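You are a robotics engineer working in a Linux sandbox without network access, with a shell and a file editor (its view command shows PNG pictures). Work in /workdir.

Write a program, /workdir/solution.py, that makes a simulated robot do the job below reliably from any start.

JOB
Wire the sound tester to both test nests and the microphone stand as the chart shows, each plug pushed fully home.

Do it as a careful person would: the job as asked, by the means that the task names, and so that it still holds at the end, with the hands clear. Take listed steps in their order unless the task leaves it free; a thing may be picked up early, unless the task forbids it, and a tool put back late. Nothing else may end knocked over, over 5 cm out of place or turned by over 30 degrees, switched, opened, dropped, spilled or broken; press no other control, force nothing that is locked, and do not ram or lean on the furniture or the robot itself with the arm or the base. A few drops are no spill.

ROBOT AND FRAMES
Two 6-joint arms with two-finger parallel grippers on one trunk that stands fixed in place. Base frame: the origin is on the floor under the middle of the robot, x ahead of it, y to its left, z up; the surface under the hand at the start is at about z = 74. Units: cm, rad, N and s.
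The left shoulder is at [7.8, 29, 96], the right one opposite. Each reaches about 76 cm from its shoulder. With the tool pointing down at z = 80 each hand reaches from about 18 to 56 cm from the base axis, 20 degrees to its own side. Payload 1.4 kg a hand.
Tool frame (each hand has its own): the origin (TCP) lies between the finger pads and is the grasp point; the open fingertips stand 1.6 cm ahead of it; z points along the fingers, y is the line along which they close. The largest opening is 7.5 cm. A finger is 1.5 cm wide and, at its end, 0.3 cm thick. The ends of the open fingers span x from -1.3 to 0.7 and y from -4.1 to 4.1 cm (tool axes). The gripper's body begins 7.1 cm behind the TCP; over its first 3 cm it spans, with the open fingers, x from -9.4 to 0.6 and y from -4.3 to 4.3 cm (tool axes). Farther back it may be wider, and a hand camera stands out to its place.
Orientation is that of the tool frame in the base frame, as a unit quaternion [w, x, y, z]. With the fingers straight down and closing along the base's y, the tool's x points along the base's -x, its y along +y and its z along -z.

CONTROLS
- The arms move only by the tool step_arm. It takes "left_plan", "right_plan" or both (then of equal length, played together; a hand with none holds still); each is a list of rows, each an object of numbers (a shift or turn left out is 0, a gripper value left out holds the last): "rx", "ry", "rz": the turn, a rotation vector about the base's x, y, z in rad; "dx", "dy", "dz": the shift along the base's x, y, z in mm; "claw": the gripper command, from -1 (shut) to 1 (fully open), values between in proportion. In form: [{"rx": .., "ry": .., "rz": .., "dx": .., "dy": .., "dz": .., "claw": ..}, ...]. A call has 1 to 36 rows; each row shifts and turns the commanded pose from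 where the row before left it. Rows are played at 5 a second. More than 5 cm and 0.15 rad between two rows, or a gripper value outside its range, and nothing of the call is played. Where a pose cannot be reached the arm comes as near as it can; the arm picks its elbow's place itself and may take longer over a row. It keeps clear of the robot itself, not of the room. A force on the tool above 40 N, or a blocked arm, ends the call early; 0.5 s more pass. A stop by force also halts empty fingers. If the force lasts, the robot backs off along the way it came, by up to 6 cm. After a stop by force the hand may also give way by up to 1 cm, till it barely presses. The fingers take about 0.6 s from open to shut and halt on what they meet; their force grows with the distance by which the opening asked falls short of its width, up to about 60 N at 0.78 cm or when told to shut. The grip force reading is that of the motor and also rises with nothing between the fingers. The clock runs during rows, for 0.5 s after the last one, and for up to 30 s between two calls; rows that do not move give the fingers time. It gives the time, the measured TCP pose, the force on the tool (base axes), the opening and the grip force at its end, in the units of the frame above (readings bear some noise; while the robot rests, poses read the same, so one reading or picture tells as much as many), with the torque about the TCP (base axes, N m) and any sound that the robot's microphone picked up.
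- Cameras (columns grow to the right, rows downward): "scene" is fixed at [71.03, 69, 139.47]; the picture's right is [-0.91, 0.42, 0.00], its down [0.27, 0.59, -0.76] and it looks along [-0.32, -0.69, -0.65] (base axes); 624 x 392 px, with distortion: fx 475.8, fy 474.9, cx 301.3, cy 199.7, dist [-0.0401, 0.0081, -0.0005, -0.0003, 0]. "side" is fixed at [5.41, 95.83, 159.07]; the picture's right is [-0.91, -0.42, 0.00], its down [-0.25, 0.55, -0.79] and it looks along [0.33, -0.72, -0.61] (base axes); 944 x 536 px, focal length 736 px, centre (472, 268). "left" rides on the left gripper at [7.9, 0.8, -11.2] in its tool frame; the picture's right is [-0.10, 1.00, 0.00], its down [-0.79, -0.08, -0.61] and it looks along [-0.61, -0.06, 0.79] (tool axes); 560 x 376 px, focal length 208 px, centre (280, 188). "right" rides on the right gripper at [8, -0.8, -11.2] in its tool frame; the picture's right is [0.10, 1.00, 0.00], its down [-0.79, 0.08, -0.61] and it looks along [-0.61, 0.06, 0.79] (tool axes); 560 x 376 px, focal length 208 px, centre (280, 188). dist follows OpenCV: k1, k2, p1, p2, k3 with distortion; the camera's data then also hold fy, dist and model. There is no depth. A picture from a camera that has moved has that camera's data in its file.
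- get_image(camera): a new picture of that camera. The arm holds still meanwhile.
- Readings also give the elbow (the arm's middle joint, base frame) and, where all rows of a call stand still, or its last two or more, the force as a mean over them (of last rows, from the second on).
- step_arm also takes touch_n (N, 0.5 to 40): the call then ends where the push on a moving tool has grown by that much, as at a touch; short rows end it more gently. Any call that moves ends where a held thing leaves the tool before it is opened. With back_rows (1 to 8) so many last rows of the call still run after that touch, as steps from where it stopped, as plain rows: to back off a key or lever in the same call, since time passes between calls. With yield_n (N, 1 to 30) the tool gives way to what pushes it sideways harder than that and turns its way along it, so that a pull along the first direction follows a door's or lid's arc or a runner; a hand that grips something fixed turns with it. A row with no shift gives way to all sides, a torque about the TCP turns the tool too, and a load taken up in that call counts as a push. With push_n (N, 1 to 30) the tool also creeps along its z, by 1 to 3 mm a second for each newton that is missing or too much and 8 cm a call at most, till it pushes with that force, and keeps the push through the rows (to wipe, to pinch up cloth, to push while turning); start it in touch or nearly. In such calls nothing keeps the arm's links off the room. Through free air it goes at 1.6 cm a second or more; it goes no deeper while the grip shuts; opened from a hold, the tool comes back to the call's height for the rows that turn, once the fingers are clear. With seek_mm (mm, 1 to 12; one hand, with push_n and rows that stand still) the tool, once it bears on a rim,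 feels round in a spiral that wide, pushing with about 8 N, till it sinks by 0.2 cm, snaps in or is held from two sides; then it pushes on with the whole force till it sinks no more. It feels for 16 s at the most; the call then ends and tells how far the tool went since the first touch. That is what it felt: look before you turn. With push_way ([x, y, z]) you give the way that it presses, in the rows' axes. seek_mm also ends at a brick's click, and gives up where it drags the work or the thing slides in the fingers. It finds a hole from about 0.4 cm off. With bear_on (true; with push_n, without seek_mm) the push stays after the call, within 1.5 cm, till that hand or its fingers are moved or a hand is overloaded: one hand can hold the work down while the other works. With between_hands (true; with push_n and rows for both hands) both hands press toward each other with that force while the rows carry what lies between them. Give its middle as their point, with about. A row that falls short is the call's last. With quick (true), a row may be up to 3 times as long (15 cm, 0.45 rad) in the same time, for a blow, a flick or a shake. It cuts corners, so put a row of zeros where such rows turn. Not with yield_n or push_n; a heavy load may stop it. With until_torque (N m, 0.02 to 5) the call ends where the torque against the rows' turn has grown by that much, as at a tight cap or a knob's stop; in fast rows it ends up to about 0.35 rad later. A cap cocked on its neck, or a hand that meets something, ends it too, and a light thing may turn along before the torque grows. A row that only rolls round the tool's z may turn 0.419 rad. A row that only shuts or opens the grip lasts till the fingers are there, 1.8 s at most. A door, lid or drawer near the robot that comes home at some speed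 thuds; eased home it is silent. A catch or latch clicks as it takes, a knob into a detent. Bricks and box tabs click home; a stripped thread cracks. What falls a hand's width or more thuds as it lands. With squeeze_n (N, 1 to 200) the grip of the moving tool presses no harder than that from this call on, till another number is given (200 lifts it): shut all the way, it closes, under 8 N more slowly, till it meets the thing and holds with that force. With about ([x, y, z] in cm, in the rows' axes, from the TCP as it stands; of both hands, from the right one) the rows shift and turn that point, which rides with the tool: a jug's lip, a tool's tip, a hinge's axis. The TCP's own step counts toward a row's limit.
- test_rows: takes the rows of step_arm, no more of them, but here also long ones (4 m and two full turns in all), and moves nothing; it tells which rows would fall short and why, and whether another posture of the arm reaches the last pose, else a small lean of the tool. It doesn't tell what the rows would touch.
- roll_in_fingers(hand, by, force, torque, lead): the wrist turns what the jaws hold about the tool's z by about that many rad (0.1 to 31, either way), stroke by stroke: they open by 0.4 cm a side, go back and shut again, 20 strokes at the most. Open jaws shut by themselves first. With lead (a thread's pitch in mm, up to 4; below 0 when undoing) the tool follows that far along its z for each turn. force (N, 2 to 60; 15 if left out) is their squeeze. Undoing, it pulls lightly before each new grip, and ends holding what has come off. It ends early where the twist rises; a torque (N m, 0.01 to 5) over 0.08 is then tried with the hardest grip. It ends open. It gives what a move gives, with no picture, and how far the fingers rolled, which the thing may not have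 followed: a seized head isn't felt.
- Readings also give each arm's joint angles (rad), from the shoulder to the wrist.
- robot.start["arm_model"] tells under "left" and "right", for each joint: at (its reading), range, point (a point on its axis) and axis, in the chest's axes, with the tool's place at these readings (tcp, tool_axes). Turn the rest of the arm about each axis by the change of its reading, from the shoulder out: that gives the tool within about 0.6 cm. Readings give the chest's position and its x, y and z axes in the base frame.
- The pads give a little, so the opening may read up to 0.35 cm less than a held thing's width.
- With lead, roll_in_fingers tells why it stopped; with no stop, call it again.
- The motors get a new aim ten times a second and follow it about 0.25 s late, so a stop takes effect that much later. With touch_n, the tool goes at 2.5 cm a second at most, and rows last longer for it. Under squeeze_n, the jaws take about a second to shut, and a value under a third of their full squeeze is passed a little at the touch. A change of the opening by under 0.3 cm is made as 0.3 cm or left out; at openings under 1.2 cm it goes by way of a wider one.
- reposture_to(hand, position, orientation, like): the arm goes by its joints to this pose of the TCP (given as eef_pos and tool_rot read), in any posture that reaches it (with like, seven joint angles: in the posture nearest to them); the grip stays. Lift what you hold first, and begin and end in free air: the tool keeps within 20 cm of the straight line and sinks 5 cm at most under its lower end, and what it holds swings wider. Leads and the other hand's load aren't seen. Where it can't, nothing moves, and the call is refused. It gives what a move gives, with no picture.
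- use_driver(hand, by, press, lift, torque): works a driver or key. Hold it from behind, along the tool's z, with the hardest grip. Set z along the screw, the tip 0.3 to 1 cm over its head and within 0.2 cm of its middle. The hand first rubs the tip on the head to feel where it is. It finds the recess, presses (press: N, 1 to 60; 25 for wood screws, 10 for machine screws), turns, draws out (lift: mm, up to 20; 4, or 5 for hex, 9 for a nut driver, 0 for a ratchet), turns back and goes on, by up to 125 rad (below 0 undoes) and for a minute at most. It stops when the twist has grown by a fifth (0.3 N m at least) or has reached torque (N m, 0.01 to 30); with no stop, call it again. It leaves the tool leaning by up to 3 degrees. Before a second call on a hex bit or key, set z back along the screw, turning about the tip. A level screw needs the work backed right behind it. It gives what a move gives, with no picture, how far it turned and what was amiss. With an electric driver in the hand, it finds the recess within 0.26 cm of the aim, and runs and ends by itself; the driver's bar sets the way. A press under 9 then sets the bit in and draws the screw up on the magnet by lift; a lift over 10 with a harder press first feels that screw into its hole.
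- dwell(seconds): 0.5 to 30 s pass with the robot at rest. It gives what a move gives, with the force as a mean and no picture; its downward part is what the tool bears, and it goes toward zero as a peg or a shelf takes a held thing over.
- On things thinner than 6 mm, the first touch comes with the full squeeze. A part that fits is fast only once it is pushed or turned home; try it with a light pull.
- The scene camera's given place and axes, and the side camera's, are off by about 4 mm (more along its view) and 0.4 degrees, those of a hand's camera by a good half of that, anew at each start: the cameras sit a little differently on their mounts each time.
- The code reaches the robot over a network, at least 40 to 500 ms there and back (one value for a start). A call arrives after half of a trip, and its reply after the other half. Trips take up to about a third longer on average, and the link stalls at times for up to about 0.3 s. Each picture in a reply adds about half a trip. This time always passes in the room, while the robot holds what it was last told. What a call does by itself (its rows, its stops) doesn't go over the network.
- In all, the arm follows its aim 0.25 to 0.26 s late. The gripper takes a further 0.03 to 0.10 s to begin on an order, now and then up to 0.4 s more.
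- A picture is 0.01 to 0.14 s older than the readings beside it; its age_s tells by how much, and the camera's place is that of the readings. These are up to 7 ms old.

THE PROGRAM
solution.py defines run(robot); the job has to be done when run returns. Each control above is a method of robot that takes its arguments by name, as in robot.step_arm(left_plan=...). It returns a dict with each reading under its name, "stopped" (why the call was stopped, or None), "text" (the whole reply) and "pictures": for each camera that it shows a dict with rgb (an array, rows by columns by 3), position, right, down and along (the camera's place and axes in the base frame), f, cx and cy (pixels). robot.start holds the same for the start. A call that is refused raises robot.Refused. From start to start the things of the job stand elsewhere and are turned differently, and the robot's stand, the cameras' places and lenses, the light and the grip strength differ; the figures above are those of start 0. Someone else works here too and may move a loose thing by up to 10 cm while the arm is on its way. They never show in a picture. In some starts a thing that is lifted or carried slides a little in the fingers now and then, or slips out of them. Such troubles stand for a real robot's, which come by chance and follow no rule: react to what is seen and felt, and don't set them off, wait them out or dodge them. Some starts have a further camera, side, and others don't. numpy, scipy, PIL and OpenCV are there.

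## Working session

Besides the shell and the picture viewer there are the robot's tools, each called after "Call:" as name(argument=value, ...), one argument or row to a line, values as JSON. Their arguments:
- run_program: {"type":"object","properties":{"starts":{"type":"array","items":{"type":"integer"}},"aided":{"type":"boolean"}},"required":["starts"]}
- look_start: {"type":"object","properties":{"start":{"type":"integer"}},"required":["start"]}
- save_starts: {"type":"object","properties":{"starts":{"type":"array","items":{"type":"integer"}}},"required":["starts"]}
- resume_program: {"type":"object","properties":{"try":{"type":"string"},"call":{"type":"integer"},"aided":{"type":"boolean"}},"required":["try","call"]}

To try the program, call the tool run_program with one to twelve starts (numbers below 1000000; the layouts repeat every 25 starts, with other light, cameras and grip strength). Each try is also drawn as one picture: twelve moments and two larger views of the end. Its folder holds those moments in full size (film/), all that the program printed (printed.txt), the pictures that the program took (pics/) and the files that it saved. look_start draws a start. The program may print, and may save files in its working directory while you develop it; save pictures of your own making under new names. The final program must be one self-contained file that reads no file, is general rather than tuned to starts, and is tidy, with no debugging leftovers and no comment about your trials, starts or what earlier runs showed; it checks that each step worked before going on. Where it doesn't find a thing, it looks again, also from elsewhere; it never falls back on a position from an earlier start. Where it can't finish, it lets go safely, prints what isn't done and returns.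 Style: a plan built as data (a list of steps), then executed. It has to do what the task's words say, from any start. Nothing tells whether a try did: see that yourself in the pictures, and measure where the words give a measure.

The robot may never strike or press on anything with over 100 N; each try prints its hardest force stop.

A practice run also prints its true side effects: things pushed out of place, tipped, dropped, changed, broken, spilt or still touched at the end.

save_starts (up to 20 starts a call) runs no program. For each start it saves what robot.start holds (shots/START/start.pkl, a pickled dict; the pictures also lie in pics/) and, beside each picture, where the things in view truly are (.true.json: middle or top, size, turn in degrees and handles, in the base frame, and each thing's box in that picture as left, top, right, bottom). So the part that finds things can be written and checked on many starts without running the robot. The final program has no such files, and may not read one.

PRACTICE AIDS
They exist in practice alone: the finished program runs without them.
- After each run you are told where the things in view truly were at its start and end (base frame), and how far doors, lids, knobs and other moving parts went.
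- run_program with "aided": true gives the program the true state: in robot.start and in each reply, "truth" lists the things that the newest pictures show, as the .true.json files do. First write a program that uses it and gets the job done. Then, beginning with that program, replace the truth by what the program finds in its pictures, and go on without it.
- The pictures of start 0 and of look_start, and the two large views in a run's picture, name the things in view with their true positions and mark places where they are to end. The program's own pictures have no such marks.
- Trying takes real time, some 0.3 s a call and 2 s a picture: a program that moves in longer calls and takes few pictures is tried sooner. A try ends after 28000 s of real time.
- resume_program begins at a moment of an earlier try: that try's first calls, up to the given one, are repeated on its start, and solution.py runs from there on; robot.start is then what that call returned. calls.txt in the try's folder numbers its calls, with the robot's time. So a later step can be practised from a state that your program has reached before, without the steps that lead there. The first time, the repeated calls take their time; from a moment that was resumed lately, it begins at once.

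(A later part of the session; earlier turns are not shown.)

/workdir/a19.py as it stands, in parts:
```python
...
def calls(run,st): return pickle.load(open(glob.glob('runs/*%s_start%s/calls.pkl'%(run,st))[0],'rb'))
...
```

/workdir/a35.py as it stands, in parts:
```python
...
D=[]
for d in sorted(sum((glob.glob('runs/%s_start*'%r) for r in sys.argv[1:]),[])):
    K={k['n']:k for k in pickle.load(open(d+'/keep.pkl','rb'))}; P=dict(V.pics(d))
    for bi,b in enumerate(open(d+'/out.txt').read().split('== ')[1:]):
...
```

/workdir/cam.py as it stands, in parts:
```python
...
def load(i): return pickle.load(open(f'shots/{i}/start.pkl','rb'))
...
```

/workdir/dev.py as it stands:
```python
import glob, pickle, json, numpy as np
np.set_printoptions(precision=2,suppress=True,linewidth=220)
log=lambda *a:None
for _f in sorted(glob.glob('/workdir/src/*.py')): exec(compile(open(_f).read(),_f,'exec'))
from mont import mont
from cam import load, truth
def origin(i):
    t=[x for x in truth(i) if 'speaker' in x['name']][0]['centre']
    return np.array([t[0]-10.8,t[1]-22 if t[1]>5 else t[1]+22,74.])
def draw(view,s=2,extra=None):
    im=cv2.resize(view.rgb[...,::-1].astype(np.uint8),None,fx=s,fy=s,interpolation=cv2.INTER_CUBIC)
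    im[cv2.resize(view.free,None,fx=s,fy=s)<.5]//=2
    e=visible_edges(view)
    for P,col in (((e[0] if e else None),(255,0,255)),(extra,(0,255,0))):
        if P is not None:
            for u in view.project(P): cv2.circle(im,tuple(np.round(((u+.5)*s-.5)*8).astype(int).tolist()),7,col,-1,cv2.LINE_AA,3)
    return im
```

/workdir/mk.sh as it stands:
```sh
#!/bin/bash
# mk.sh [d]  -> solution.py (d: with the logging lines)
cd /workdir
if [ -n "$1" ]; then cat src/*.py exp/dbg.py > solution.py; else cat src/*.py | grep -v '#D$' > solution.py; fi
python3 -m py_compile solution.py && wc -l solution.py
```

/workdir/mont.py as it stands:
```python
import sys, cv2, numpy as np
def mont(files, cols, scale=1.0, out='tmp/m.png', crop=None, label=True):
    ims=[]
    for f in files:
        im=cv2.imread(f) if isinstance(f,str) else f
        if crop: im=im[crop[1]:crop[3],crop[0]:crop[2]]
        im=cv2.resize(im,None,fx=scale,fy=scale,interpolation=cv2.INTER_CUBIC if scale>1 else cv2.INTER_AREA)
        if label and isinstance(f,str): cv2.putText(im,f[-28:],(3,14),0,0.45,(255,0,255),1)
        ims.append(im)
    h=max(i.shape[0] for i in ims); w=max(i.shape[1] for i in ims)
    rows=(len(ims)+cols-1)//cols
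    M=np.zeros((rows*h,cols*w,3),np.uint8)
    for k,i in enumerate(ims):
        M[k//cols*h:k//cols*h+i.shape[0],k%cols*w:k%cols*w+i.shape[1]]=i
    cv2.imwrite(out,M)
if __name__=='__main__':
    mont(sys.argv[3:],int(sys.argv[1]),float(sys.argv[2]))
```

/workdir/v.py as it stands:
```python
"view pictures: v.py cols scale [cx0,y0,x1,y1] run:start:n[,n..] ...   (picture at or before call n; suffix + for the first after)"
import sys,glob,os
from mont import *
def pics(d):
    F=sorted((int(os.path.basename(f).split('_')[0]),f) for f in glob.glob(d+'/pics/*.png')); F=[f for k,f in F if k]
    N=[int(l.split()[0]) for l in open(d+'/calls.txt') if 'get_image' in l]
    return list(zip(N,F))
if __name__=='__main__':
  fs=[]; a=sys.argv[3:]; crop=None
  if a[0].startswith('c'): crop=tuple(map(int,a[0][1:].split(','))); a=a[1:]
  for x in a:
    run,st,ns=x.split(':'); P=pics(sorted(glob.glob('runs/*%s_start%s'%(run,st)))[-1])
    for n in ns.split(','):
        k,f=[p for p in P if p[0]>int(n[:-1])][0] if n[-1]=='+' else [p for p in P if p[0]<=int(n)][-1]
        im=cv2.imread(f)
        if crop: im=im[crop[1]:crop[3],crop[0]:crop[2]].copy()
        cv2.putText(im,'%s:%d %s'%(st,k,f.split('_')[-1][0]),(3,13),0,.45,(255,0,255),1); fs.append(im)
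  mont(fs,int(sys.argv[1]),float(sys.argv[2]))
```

Call:
resume_program(
  try="017_start38",
  call=796,
  aided=true,
)

```text
start 38: the program ran to its end; ended at 1591 s after 162 calls; force stops 0; side effects: none; picture: runs/018_start38/film.png
truly, at the start (base frame, cm): red lead middle [40.3, 31.6, 74.3]; red plug middle [33.3, 40.4, 74.6], turned -100.0 degrees; red plug middle [32.3, 35.4, 74.6], turned -100.0 degrees; white lead middle [36.9, 14.7, 74.3]; white plug middle [26.3, 18.6, 74.6], turned -97.0 degrees; white plug middle [26.3, 13.5, 74.6], turned -98.0 degrees; white lead middle [33.2, 8.2, 74.4]; white plug middle [21.8, 7.1, 74.6], turned -72.0 degrees; white plug middle [23.5, 2.2, 74.6], turned -71.0 degrees; red lead middle [33.5, -13.6, 74.3]; red plug middle [24.7, -7.5, 74.6], turned -111.0 degrees; red plug middle [22.8, -12.3, 74.6], turned -111.0 degrees; yellow lead middle [39.6, -25.1, 74.3]; yellow plug middle [28.7, -22.2, 74.7], turned -92.0 degrees; yellow plug middle [28.5, -27.4, 74.7], turned -92.0 degrees; test speaker middle [58.8, -11.0, 80.6], turned -90.0 degrees
truly, at the end (base frame, cm): red lead middle [47.3, 23.9, 81.4]; red plug middle [48.0, 30.4, 79.7], turned -99.0 degrees; red plug middle [48.0, 20.0, 80.3], turned -107.0 degrees; white lead middle [44.0, -5.5, 77.4]; white plug middle [42.2, 5.0, 74.6], turned -166.0 degrees; white plug middle [52.3, -4.2, 76.2], turned 73.0 degrees; white lead middle [46.5, -1.5, 83.1]; white plug middle [48.1, -13.6, 79.5], turned 121.0 degrees; white plug middle [48.0, 11.0, 80.1], turned 169.0 degrees; red lead middle [49.1, -3.1, 82.6]; red plug middle [48.0, 6.5, 80.3], turned 71.0 degrees; red plug middle [48.0, -8.4, 79.7], turned -54.0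 degrees; yellow lead middle [47.9, -11.3, 81.0]; yellow plug middle [48.0, 2.0, 79.3], turned -179.0 degrees; yellow plug middle [48.0, -23.2, 78.7], turned -91.0 degrees; test speaker middle [58.8, -11.0, 80.6], turned -90.0 degrees
white lead: the plug doesn't snap in
All leads are plugged in.
```

```bash
cd /workdir; cut -c1-190 runs/018_start38/out.txt; ls runs/018_start38/pics | head -8; head -8 runs/018_start38/calls.txt
```

```text
['stopped', 'text', 'time', 'left_eef_pos', 'left_tool_rot', 'left_force', 'left_mean force', 'left_ft_torque', 'left_opening', 'left_finger_force', 'left_joint angles', 'left_elbow', 'right
  survey 1 [np.float64(0.86)] #18 w (-16,-14,25)0.9 | w (-20,7,-31)0.9 (-13,1,132)0.7
== nest 2 AUDIO t=1335 crowd [0.01]
   inspect [np.float64(0.81), np.float64(0.83)] [True, True] #22 w(-15.9,-13.9,25)0.89 err [ 0.02 -0.05  0.17] -9 tilt 94 est 95.0
   roll right 0.0 False #22 w(-15.9,-13.9,25)0.89 err [ 0.02 -0.05  0.17] -9 tilt 94 est 95.0
    above #24 w(-15.9,-13.9,24)0.94 err [-0.01 -0.08  0.17] -10 tilt 94 est 95.0 crowd 0.00
    contact [-0.08  0.07 -0.09] [0.2, -0.7, 5.0] rise 0.26 open 2.41
    shut 1.08
     before #34 q0.74 w beta -5.0 (-5.0) mid [0.09 0.87] ([-0.04  0.81]) op 1.08 edge [-1.63  4.  ] F [ 4. -1. -1.] gap 0.00
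     pressed #40 q0.75 w beta 30.6 (28.7) mid [0.08 0.78] ([-0.04  0.69]) op 1.15 edge [-2.18 -0.28] F [ 3. -0. -4.] gap -0.02
      F 0 q0.76 seen [-6.16  0.02  3.26] #44 sh 0.13 e18 op 1.08 rd [-6.16  0.02  3.26] F [2. 1. 2.] rot [0.1 1.2 0.5] | true-est [-0.01 -0.04  0.04] tilt 1
     after #44 q0.76 w beta 28.7 (28.7) mid [0.04 0.72] ([-0.04  0.69]) op 1.08
      F 0 q0.60 seen [-0.11 -0.23  1.6 ] #46 sh 0.15 e19 op 1.08 rd [-0.12 -0.23  1.6 ] F [-3. -1.  1.] rot [-0.2  0.3 -0.5] | true-est [0.03 0.04 0.  ] tilt 2
      F 0 q0.57 seen [ 0.07 -0.23  1.62] #50 sh 0.13 e18 op 1.08 rd [ 0.07 -0.23  1.62] F [1. 0. 2.] rot [ 0.1 -0.2  0.2] | true-est [ 0.04  0.2  -0.02] tilt 2
      F 0 q0.60 seen [ 0.05 -0.11  1.04] #52 sh 0.15 e19 op 1.08 rd [ 0.05 -0.11  1.04] F [-2. -1.  2.] rot [ 0.  -0.   0.1] | true-est [ 0.01 -0.02  0.06] tilt 2
      F 0 q0.61 seen [ 0.1  -0.17  1.1 ] #54 sh 0.15 e19 op 1.08 rd [ 0.1  -0.17  1.1 ] F [ 1. -0.  1.] rot [-0.3 -0.2 -0.1] | true-est [ 0.06 -0.01  0.  ] tilt 2
      F 0 q0.61 seen [ 0.1  -0.13  1.12] #56 sh 0.13 e19 op 1.08 rd [ 0.1  -0.13  1.12] F [1. 1. 0.] rot [-0.2 -0.1  0. ] | true-est [ 0.06 -0.04 -0.02] tilt 2
      F 0 q0.59 seen [ 0.02 -0.06  1.04] #58 sh 0.15 e19 op 1.08 rd [ 0.02 -0.06  1.04] F [ 2. -0.  1.] rot [-0.2 -0.1 -0.4] | true-est [ 0.08  0.02 -0.04] tilt 2
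     peck -0.00 from [0.07 0.12 0.37]
      F 6 q0.66 seen [-0.14 -0.01 -0.51] #62 sh 0.15 e19 op 1.08 rd [-0.28  0.13 -0.65] F [2. 0. 6.] rot [-0.6  0.2 -0.5] | true-est [0.04 0.02 0.01] tilt 2
      push 9 [-0.35 -0.05 -1.03] [3. 1. 7.]
      push 9 [-0.28  0.1  -1.18] [-6. -0. 14.]
      push 12 [-0.46 -0.05 -1.47] [-7.  0. 17.]
      push 15 [-0.37 -0.08 -1.63] [-5. -1. 14.]
      push 18 [-0.31 -0.07 -1.68] [-7.  0. 18.]
      push 21 [-0.27 -0.1  -1.8 ] [-7. -0. 18.]
      push 24 [-0.22 -0.06 -1.92] [-10.  -0.  21.]
      push 27 [-0.18 -0.05 -1.97] [-10.   0.  23.]
      push 30 [-0.35 -0.08 -2.4 ] [-12.   0.  23.]
     snapped False 30
      push -6 [ 0.42  0.09 -1.17] [-4.  1. -8.]
      push -9 [ 0.49  0.2  -1.09] [ -3.  -1. -13.]
      push -12 [ 0.54  0.13 -0.93] [ -4.  -1. -12.]
      push -15 [ 0.63  0.16 -0.83] [ -4.   0. -16.]
      push -18 [ 8.86  0.4  15.48] [1. 1. 0.]
   SETBACK the plug doesn't snap in
  survey 6 [np.float64(0.87), np.float64(0.83), np.float64(0.88), np.float64(0.89), np.float64(0.82), np.float64(0.82)] #101 w (-17,-18,-30)1.0 | w (-3,-14,-101)0.4 (-6,-21,54)0.4
== nest 2 AUDIO t=1487 crowd [0.]
   inspect [np.float64(0.72), np.float64(0.82)] [True, True] #105 w(-17.4,-17.4,-30)0.89 err [-0.01 -0.01  0.04] 0 tilt 90 est 90.3
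   roll right 0.0 False #105 w(-17.4,-17.4,-30)0.89 err [-0.01 -0.01  0.04] 0 tilt 90 est 90.3
    above #108 w(-17.5,-17.4,-30)0.95 err [-0.05 -0.02  0.04] 0 tilt 90 est 90.3 crowd 0.00
    contact [-0.31  0.05 -0.2 ] [0.4, -1.0, 7.7] rise 0.04 open 2.38
    shut 1.08
     before #116 q0.75 w beta -0.5 (-0.1) mid [0.01 0.91] ([-0.3   0.91]) op 1.08 edge [-1.8   3.85] F [ 4. -1. -2.] gap 0.00
     pressed #124 q0.74 w beta 24.7 (29.7) mid [0.03 0.83] ([-0.3   0.79]) op 1.15 edge [-2.44 -0.3 ] F [ 4. -0. -6.] gap 0.16
      F 0 q0.70 seen [-6.19  0.08  3.  ] #128 sh 0.30 e17 op 1.08 rd [-6.19  0.08  3.  ] F [ 3.  1. -2.] rot [0.3 1.3 0.5] | true-est [-0.17 -0.03 -0.  ] tilt 6
     after #128 q0.70 w beta 29.7 (29.7) mid [0.05 0.79] ([-0.3   0.79]) op 1.08
      F 0 q0.58 seen [0.01 0.17 1.65] #130 sh 0.30 e16 op 1.08 rd [0.01 0.17 1.65] F [-3. -1.  1.] rot [0. 0. 0.] | true-est [-0.14 -0.23  0.05] tilt 5
      F 0 q0.58 seen [ 0.01 -0.25  1.71] #134 sh 0.30 e16 op 1.08 rd [ 0.01 -0.25  1.71] F [1. 1. 2.] rot [-0.3  0.1 -0. ] | true-est [-0.22 -0.   -0.01] tilt 5
      F 0 q0.59 seen [-0.07 -0.37  1.03] #136 sh 0.30 e17 op 1.08 rd [-0.07 -0.37  1.03] F [1. 1. 3.] rot [ 0.1 -0.1 -0.3] | true-est [-0.16  0.04 -0.03] tilt 5
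      F 0 q0.60 seen [-0.12  0.05  0.88] #138 sh 0.30 e16 op 1.08 rd [-0.12  0.05  0.88] F [-3.  0.  1.] rot [-0.3  0.1  0.2] | true-est [-0.16  0.04  0.02] tilt 5
     peck -0.00 from [0.04 0.17 0.28]
      F 6 q0.64 seen [-0.   0.1 -0. ] #141 sh 0.30 e16 op 1.08 rd [-0.1   0.06 -0.2 ] F [-4.  1.  9.] rot [-0.  -0.2 -0.1] | true-est [-0.17 -0.03  0.  ] tilt 5
      F 0 q0.62 seen [0.12 0.06 0.91] #145 sh 0.30 e17 op 1.08 rd [0.12 0.06 0.91] F [-0. -0.  1.] rot [-0.  -0.  -0.2] | true-est [-0.12 -0.06 -0.01] tilt 5
      F 0 q0.61 seen [0.13 0.05 0.85] #147 sh 0.30 e17 op 1.08 rd [0.13 0.05 0.85] F [-1.  0.  2.] rot [-0.  -0.1  0.1] | true-est [-0.13 -0.05 -0.05] tilt 5
     peck 0.15 from [0.21 0.1  0.26]
      F 6 q0.64 seen [ 0.34  0.   -0.28] #150 sh 0.30 e17 op 1.08 rd [ 0.2  -0.02 -0.41] F [4. 0. 4.] rot [-0.2 -0.5 -0.1] | true-est [-0.09  0.01 -0.02] tilt 5
      F10 q0.65 seen [ 0.3  -0.01 -0.74] #152 sh 0.30 e17 op 1.08 rd [ 0.04 -0.07 -0.99] F [-1. -0.  5.] rot [-0.5  0.3 -0.4] | true-est [-0.09  0.01  0.04] tilt 5
      push 9 [ 0.13 -0.07 -1.01] [-5.  0. 15.]
      push 12 [-0.04  0.13 -1.21] [-9. -1. 18.]
     TEXT 155 heard: snap
      push 15 [-0.14 -0.09 -1.79] [-5.  1. 12.]
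     snapped True 15
      push 15 [-0.18 -0.09 -1.85] [-8.  0. 18.]
      push 18 [-0.17 -0.06 -1.89] [-8.  0. 19.]
END t=1591 [(('tester AUDIO 1', 'nest 1 AUDIO'), 0)]
r[ 0.  19.4  5.7] t1 r[0.  9.  6.3] t1 w[-5.8 -6.   0.6] t90 w[  4.3 -15.2   2.2] t36 w[  0.1 -24.6   5.5] t2 w[0.  0.  6.1] t0 r[ 0.  -4.5  6.3] t1 r[  0.  -19.4   5.7] t0 y[ 0.  -9.   5.3]
1000_right.json
1000_right.png
1003_right.json
1003_right.png
1007_right.json
1007_right.png
1009_right.json
1009_right.png
1 7.4 s step_arm
2 10.4 s step_arm
3 10.5 s get_image
4 10.7 s get_image
5 14.2 s step_arm
6 14.3 s get_image
7 14.5 s get_image
8 18.3 s step_arm
```

```bash
cd /workdir && python3 - <<'E'
import glob,os
from mont import *
d='runs/018_start38'
F=[f for k,f in sorted((int(os.path.basename(f).split('_')[0]),f) for f in glob.glob(d+'/pics/*.png')) if k]
N=[int(l.split()[0]) for l in open(d+'/calls.txt') if 'get_image' in l]
print(len(F),len(N),N[-1])
P=dict(zip(N[::-1],F[::-1]))
ims=[]
for n in (44,46,50,62,128,130,134,152):
    im=cv2.imread(P[n+796])[70:270,150:410].copy(); cv2.putText(im,str(n),(3,13),0,.45,(255,0,255),1); ims.append(im)
mont(ims,4,1.6)
E
```

```text
44 241 958
```

View /workdir/tmp/m.png

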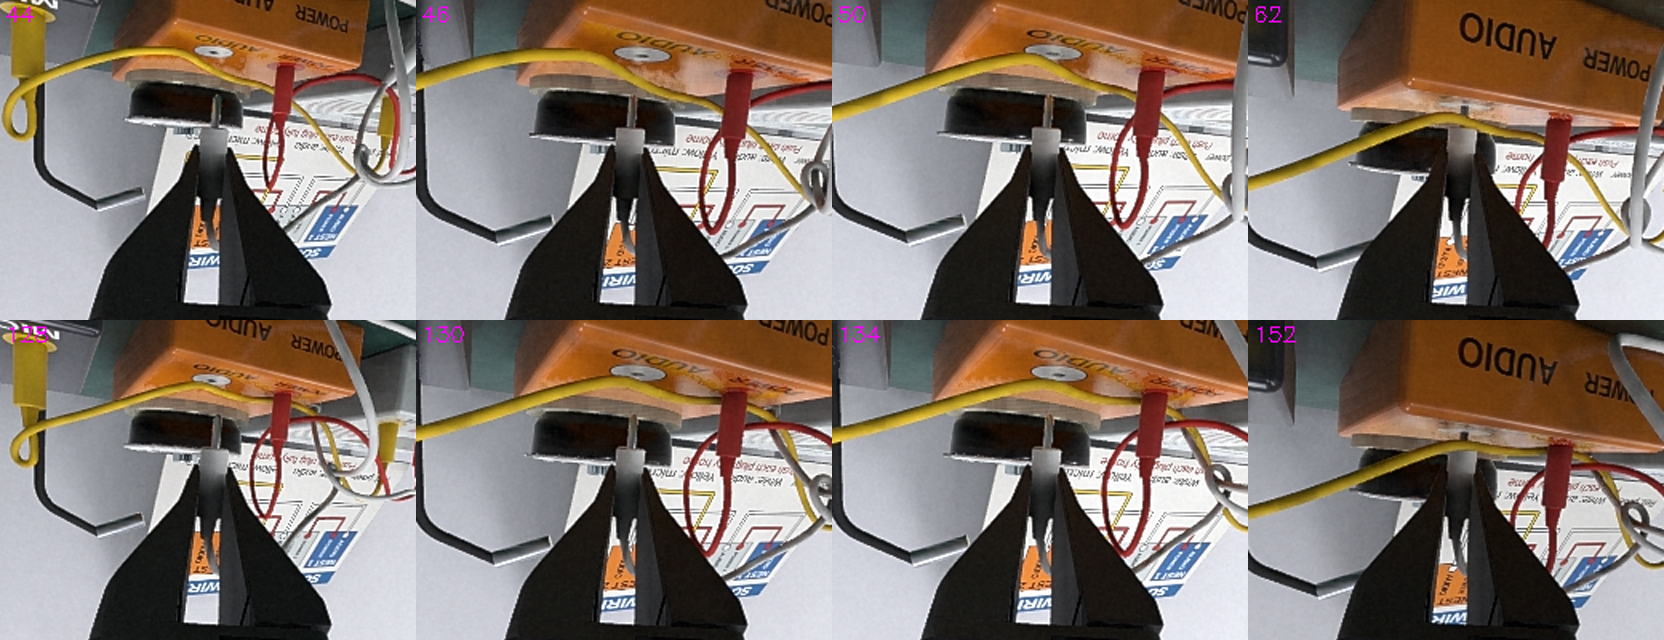

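```bash
cd /workdir && cat > a38.py <<'E'
"the row of sockets seen from the survey before a socket is worked"
from dev import *
import v as V, sys, re
ims=[]
for d in sorted(glob.glob('runs/%s_start*'%sys.argv[1])):
    K={k['n']:k for k in pickle.load(open(d+'/keep.pkl','rb'))}; P=dict(V.pics(d)); T=open(d+'/out.txt').read()
    for name in sys.argv[2:]:
        b=[b for b in T.split('== ') if b.startswith(name) and 'after' in b][0]
        n=int(re.search(r'before #(\d+)',b).group(1)) if 0 else int(re.search(r'after #(\d+)',b).group(1))
        im=cv2.imread(P[n])[60:220,130:430].copy(); cv2.putText(im,d[-2:]+':%d'%n,(3,13),0,.45,(255,0,255),1); ims.append(im)
        print(d[-2:],name,[np.array(t['centre'])-K[n]['o'] for t in K[n]['truth'] if t['name']=='yellow lead'],[t['size'] for t in K[n]['truth'] if t['name']=='yellow lead'])
mont(ims,4,1.3)
E
python3 a38.py 017 'nest 2 POWER' 'nest 2 AUDIO'
```

```text
Traceback (most recent call last):
  File "/workdir/a38.py", line 11, in <module>
    print(d[-2:],name,[np.array(t['centre'])-K[n]['o'] for t in K[n]['truth'] if t['name']=='yellow lead'],[t['size'] for t in K[n]['truth'] if t['name']=='yellow lead'])
                                                                                                            ~^^^^^^^^
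KeyError: 'size'
```

View /workdir/tmp/m.png

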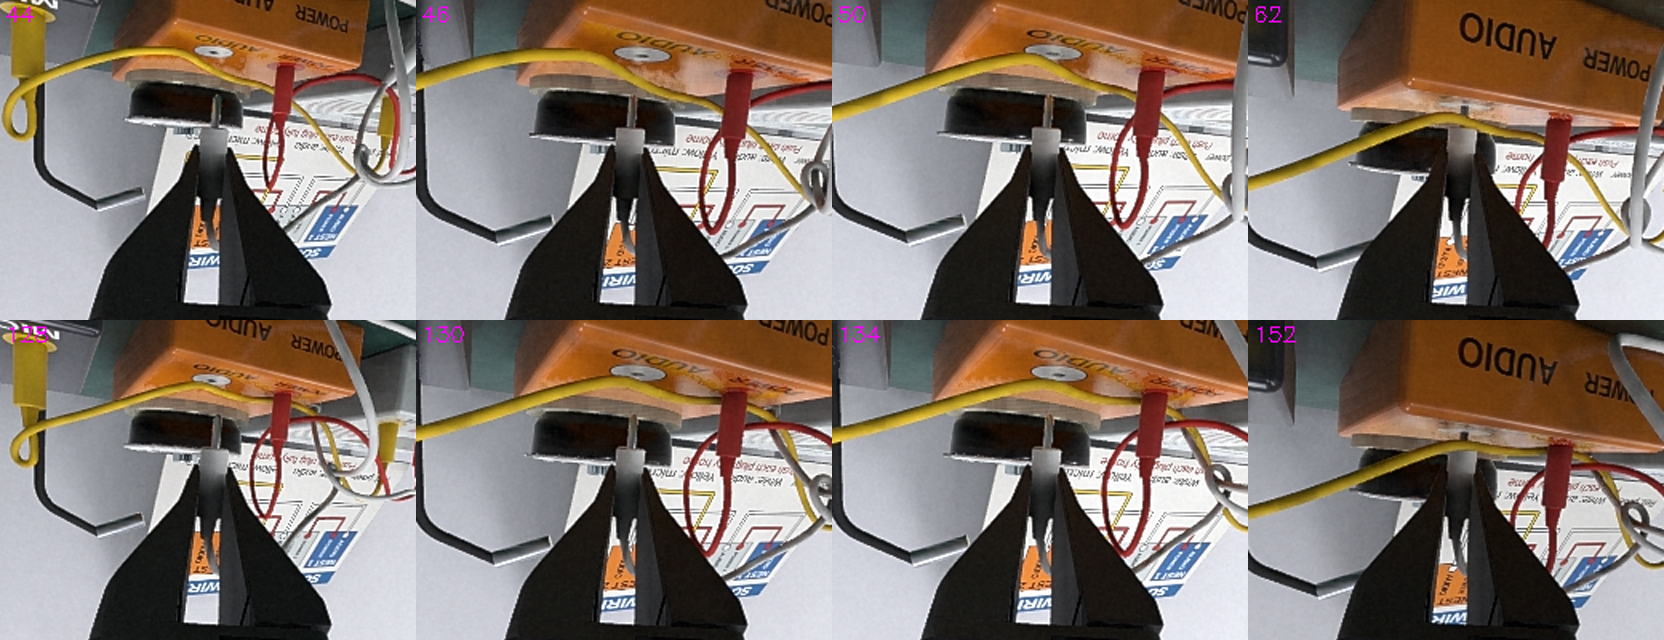

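```bash
cd /workdir && sed -i "s/,\[t\['size'\] for t in K\[n\]\['truth'\] if t\['name'\]=='yellow lead'\])/)/; s/\[60:220,130:430\]/[70:270,130:430]/" a38.py && python3 a38.py 017 'nest 2 AUDIO'
```

```text
32 nest 2 AUDIO [array([ -1.8, -23.4,  11.4])]
35 nest 2 AUDIO [array([  0.5, -21.7,   9.3])]
38 nest 2 AUDIO [array([  0.5, -22.9,   7.2])]
39 nest 2 AUDIO [array([  2.9, -21.7,  13.7])]
46 nest 2 AUDIO [array([  0.6, -22.9,  12. ])]
48 nest 2 AUDIO [array([ -7.3, -32.5,   3.4])]
52 nest 2 AUDIO [array([  0.2, -23.2,  12.1])]
54 nest 2 AUDIO [array([  2.6, -21.5,  13.9])]
55 nest 2 AUDIO [array([  1.1, -22. ,  13.8])]
56 nest 2 AUDIO [array([  1.9, -23.1,  11.1])]
58 nest 2 AUDIO [array([  3.7, -21.6,  12.7])]
59 nest 2 AUDIO [array([  3.3, -22.8,  10.9])]
```

View /workdir/tmp/m.png

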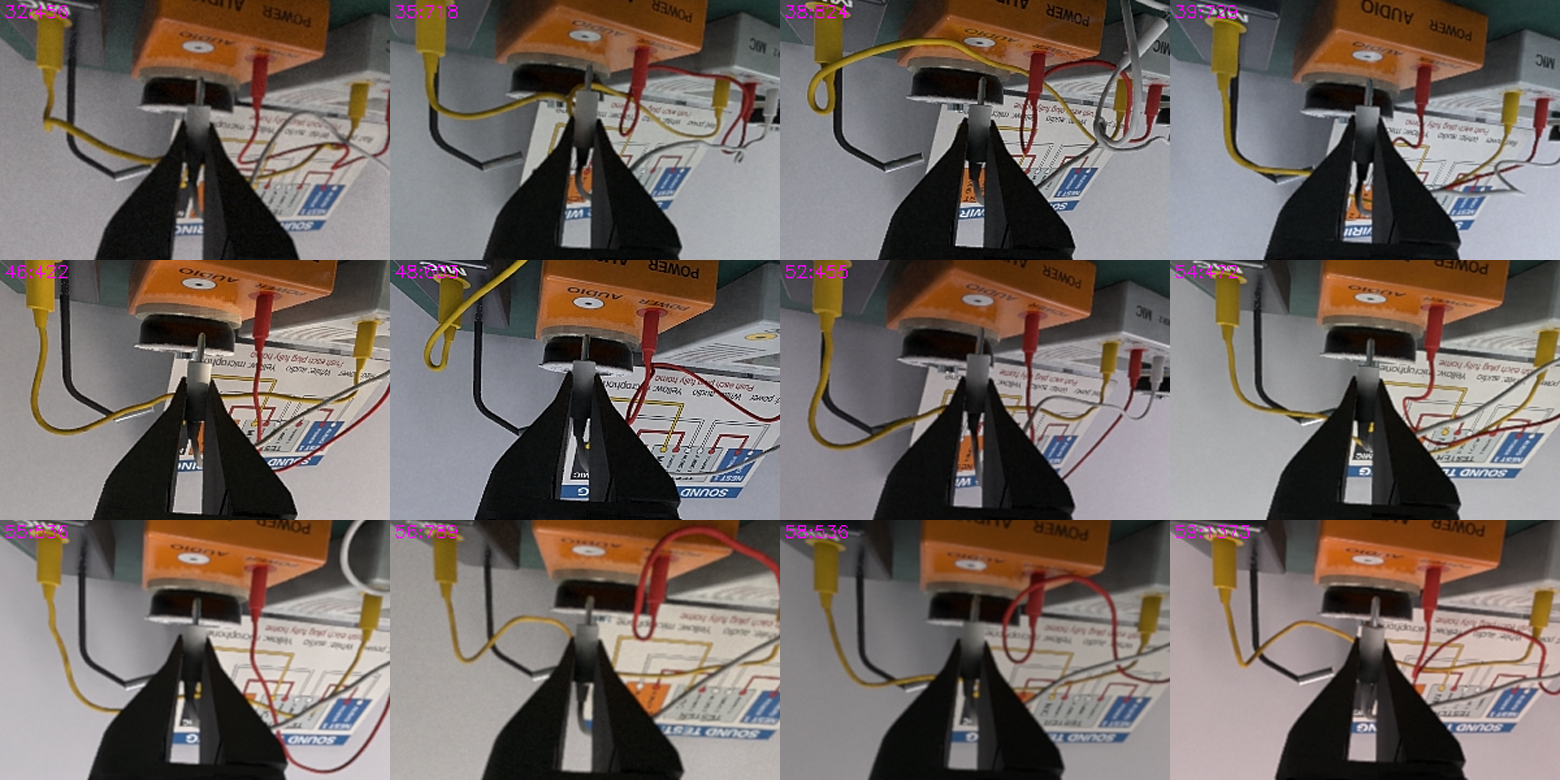

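```bash
cd /workdir && ./mk.sh d && df -h /workdir | tail -1
```

```text
1684 solution.py
/dev/vda        252G  3.0G   79G   4% /
```

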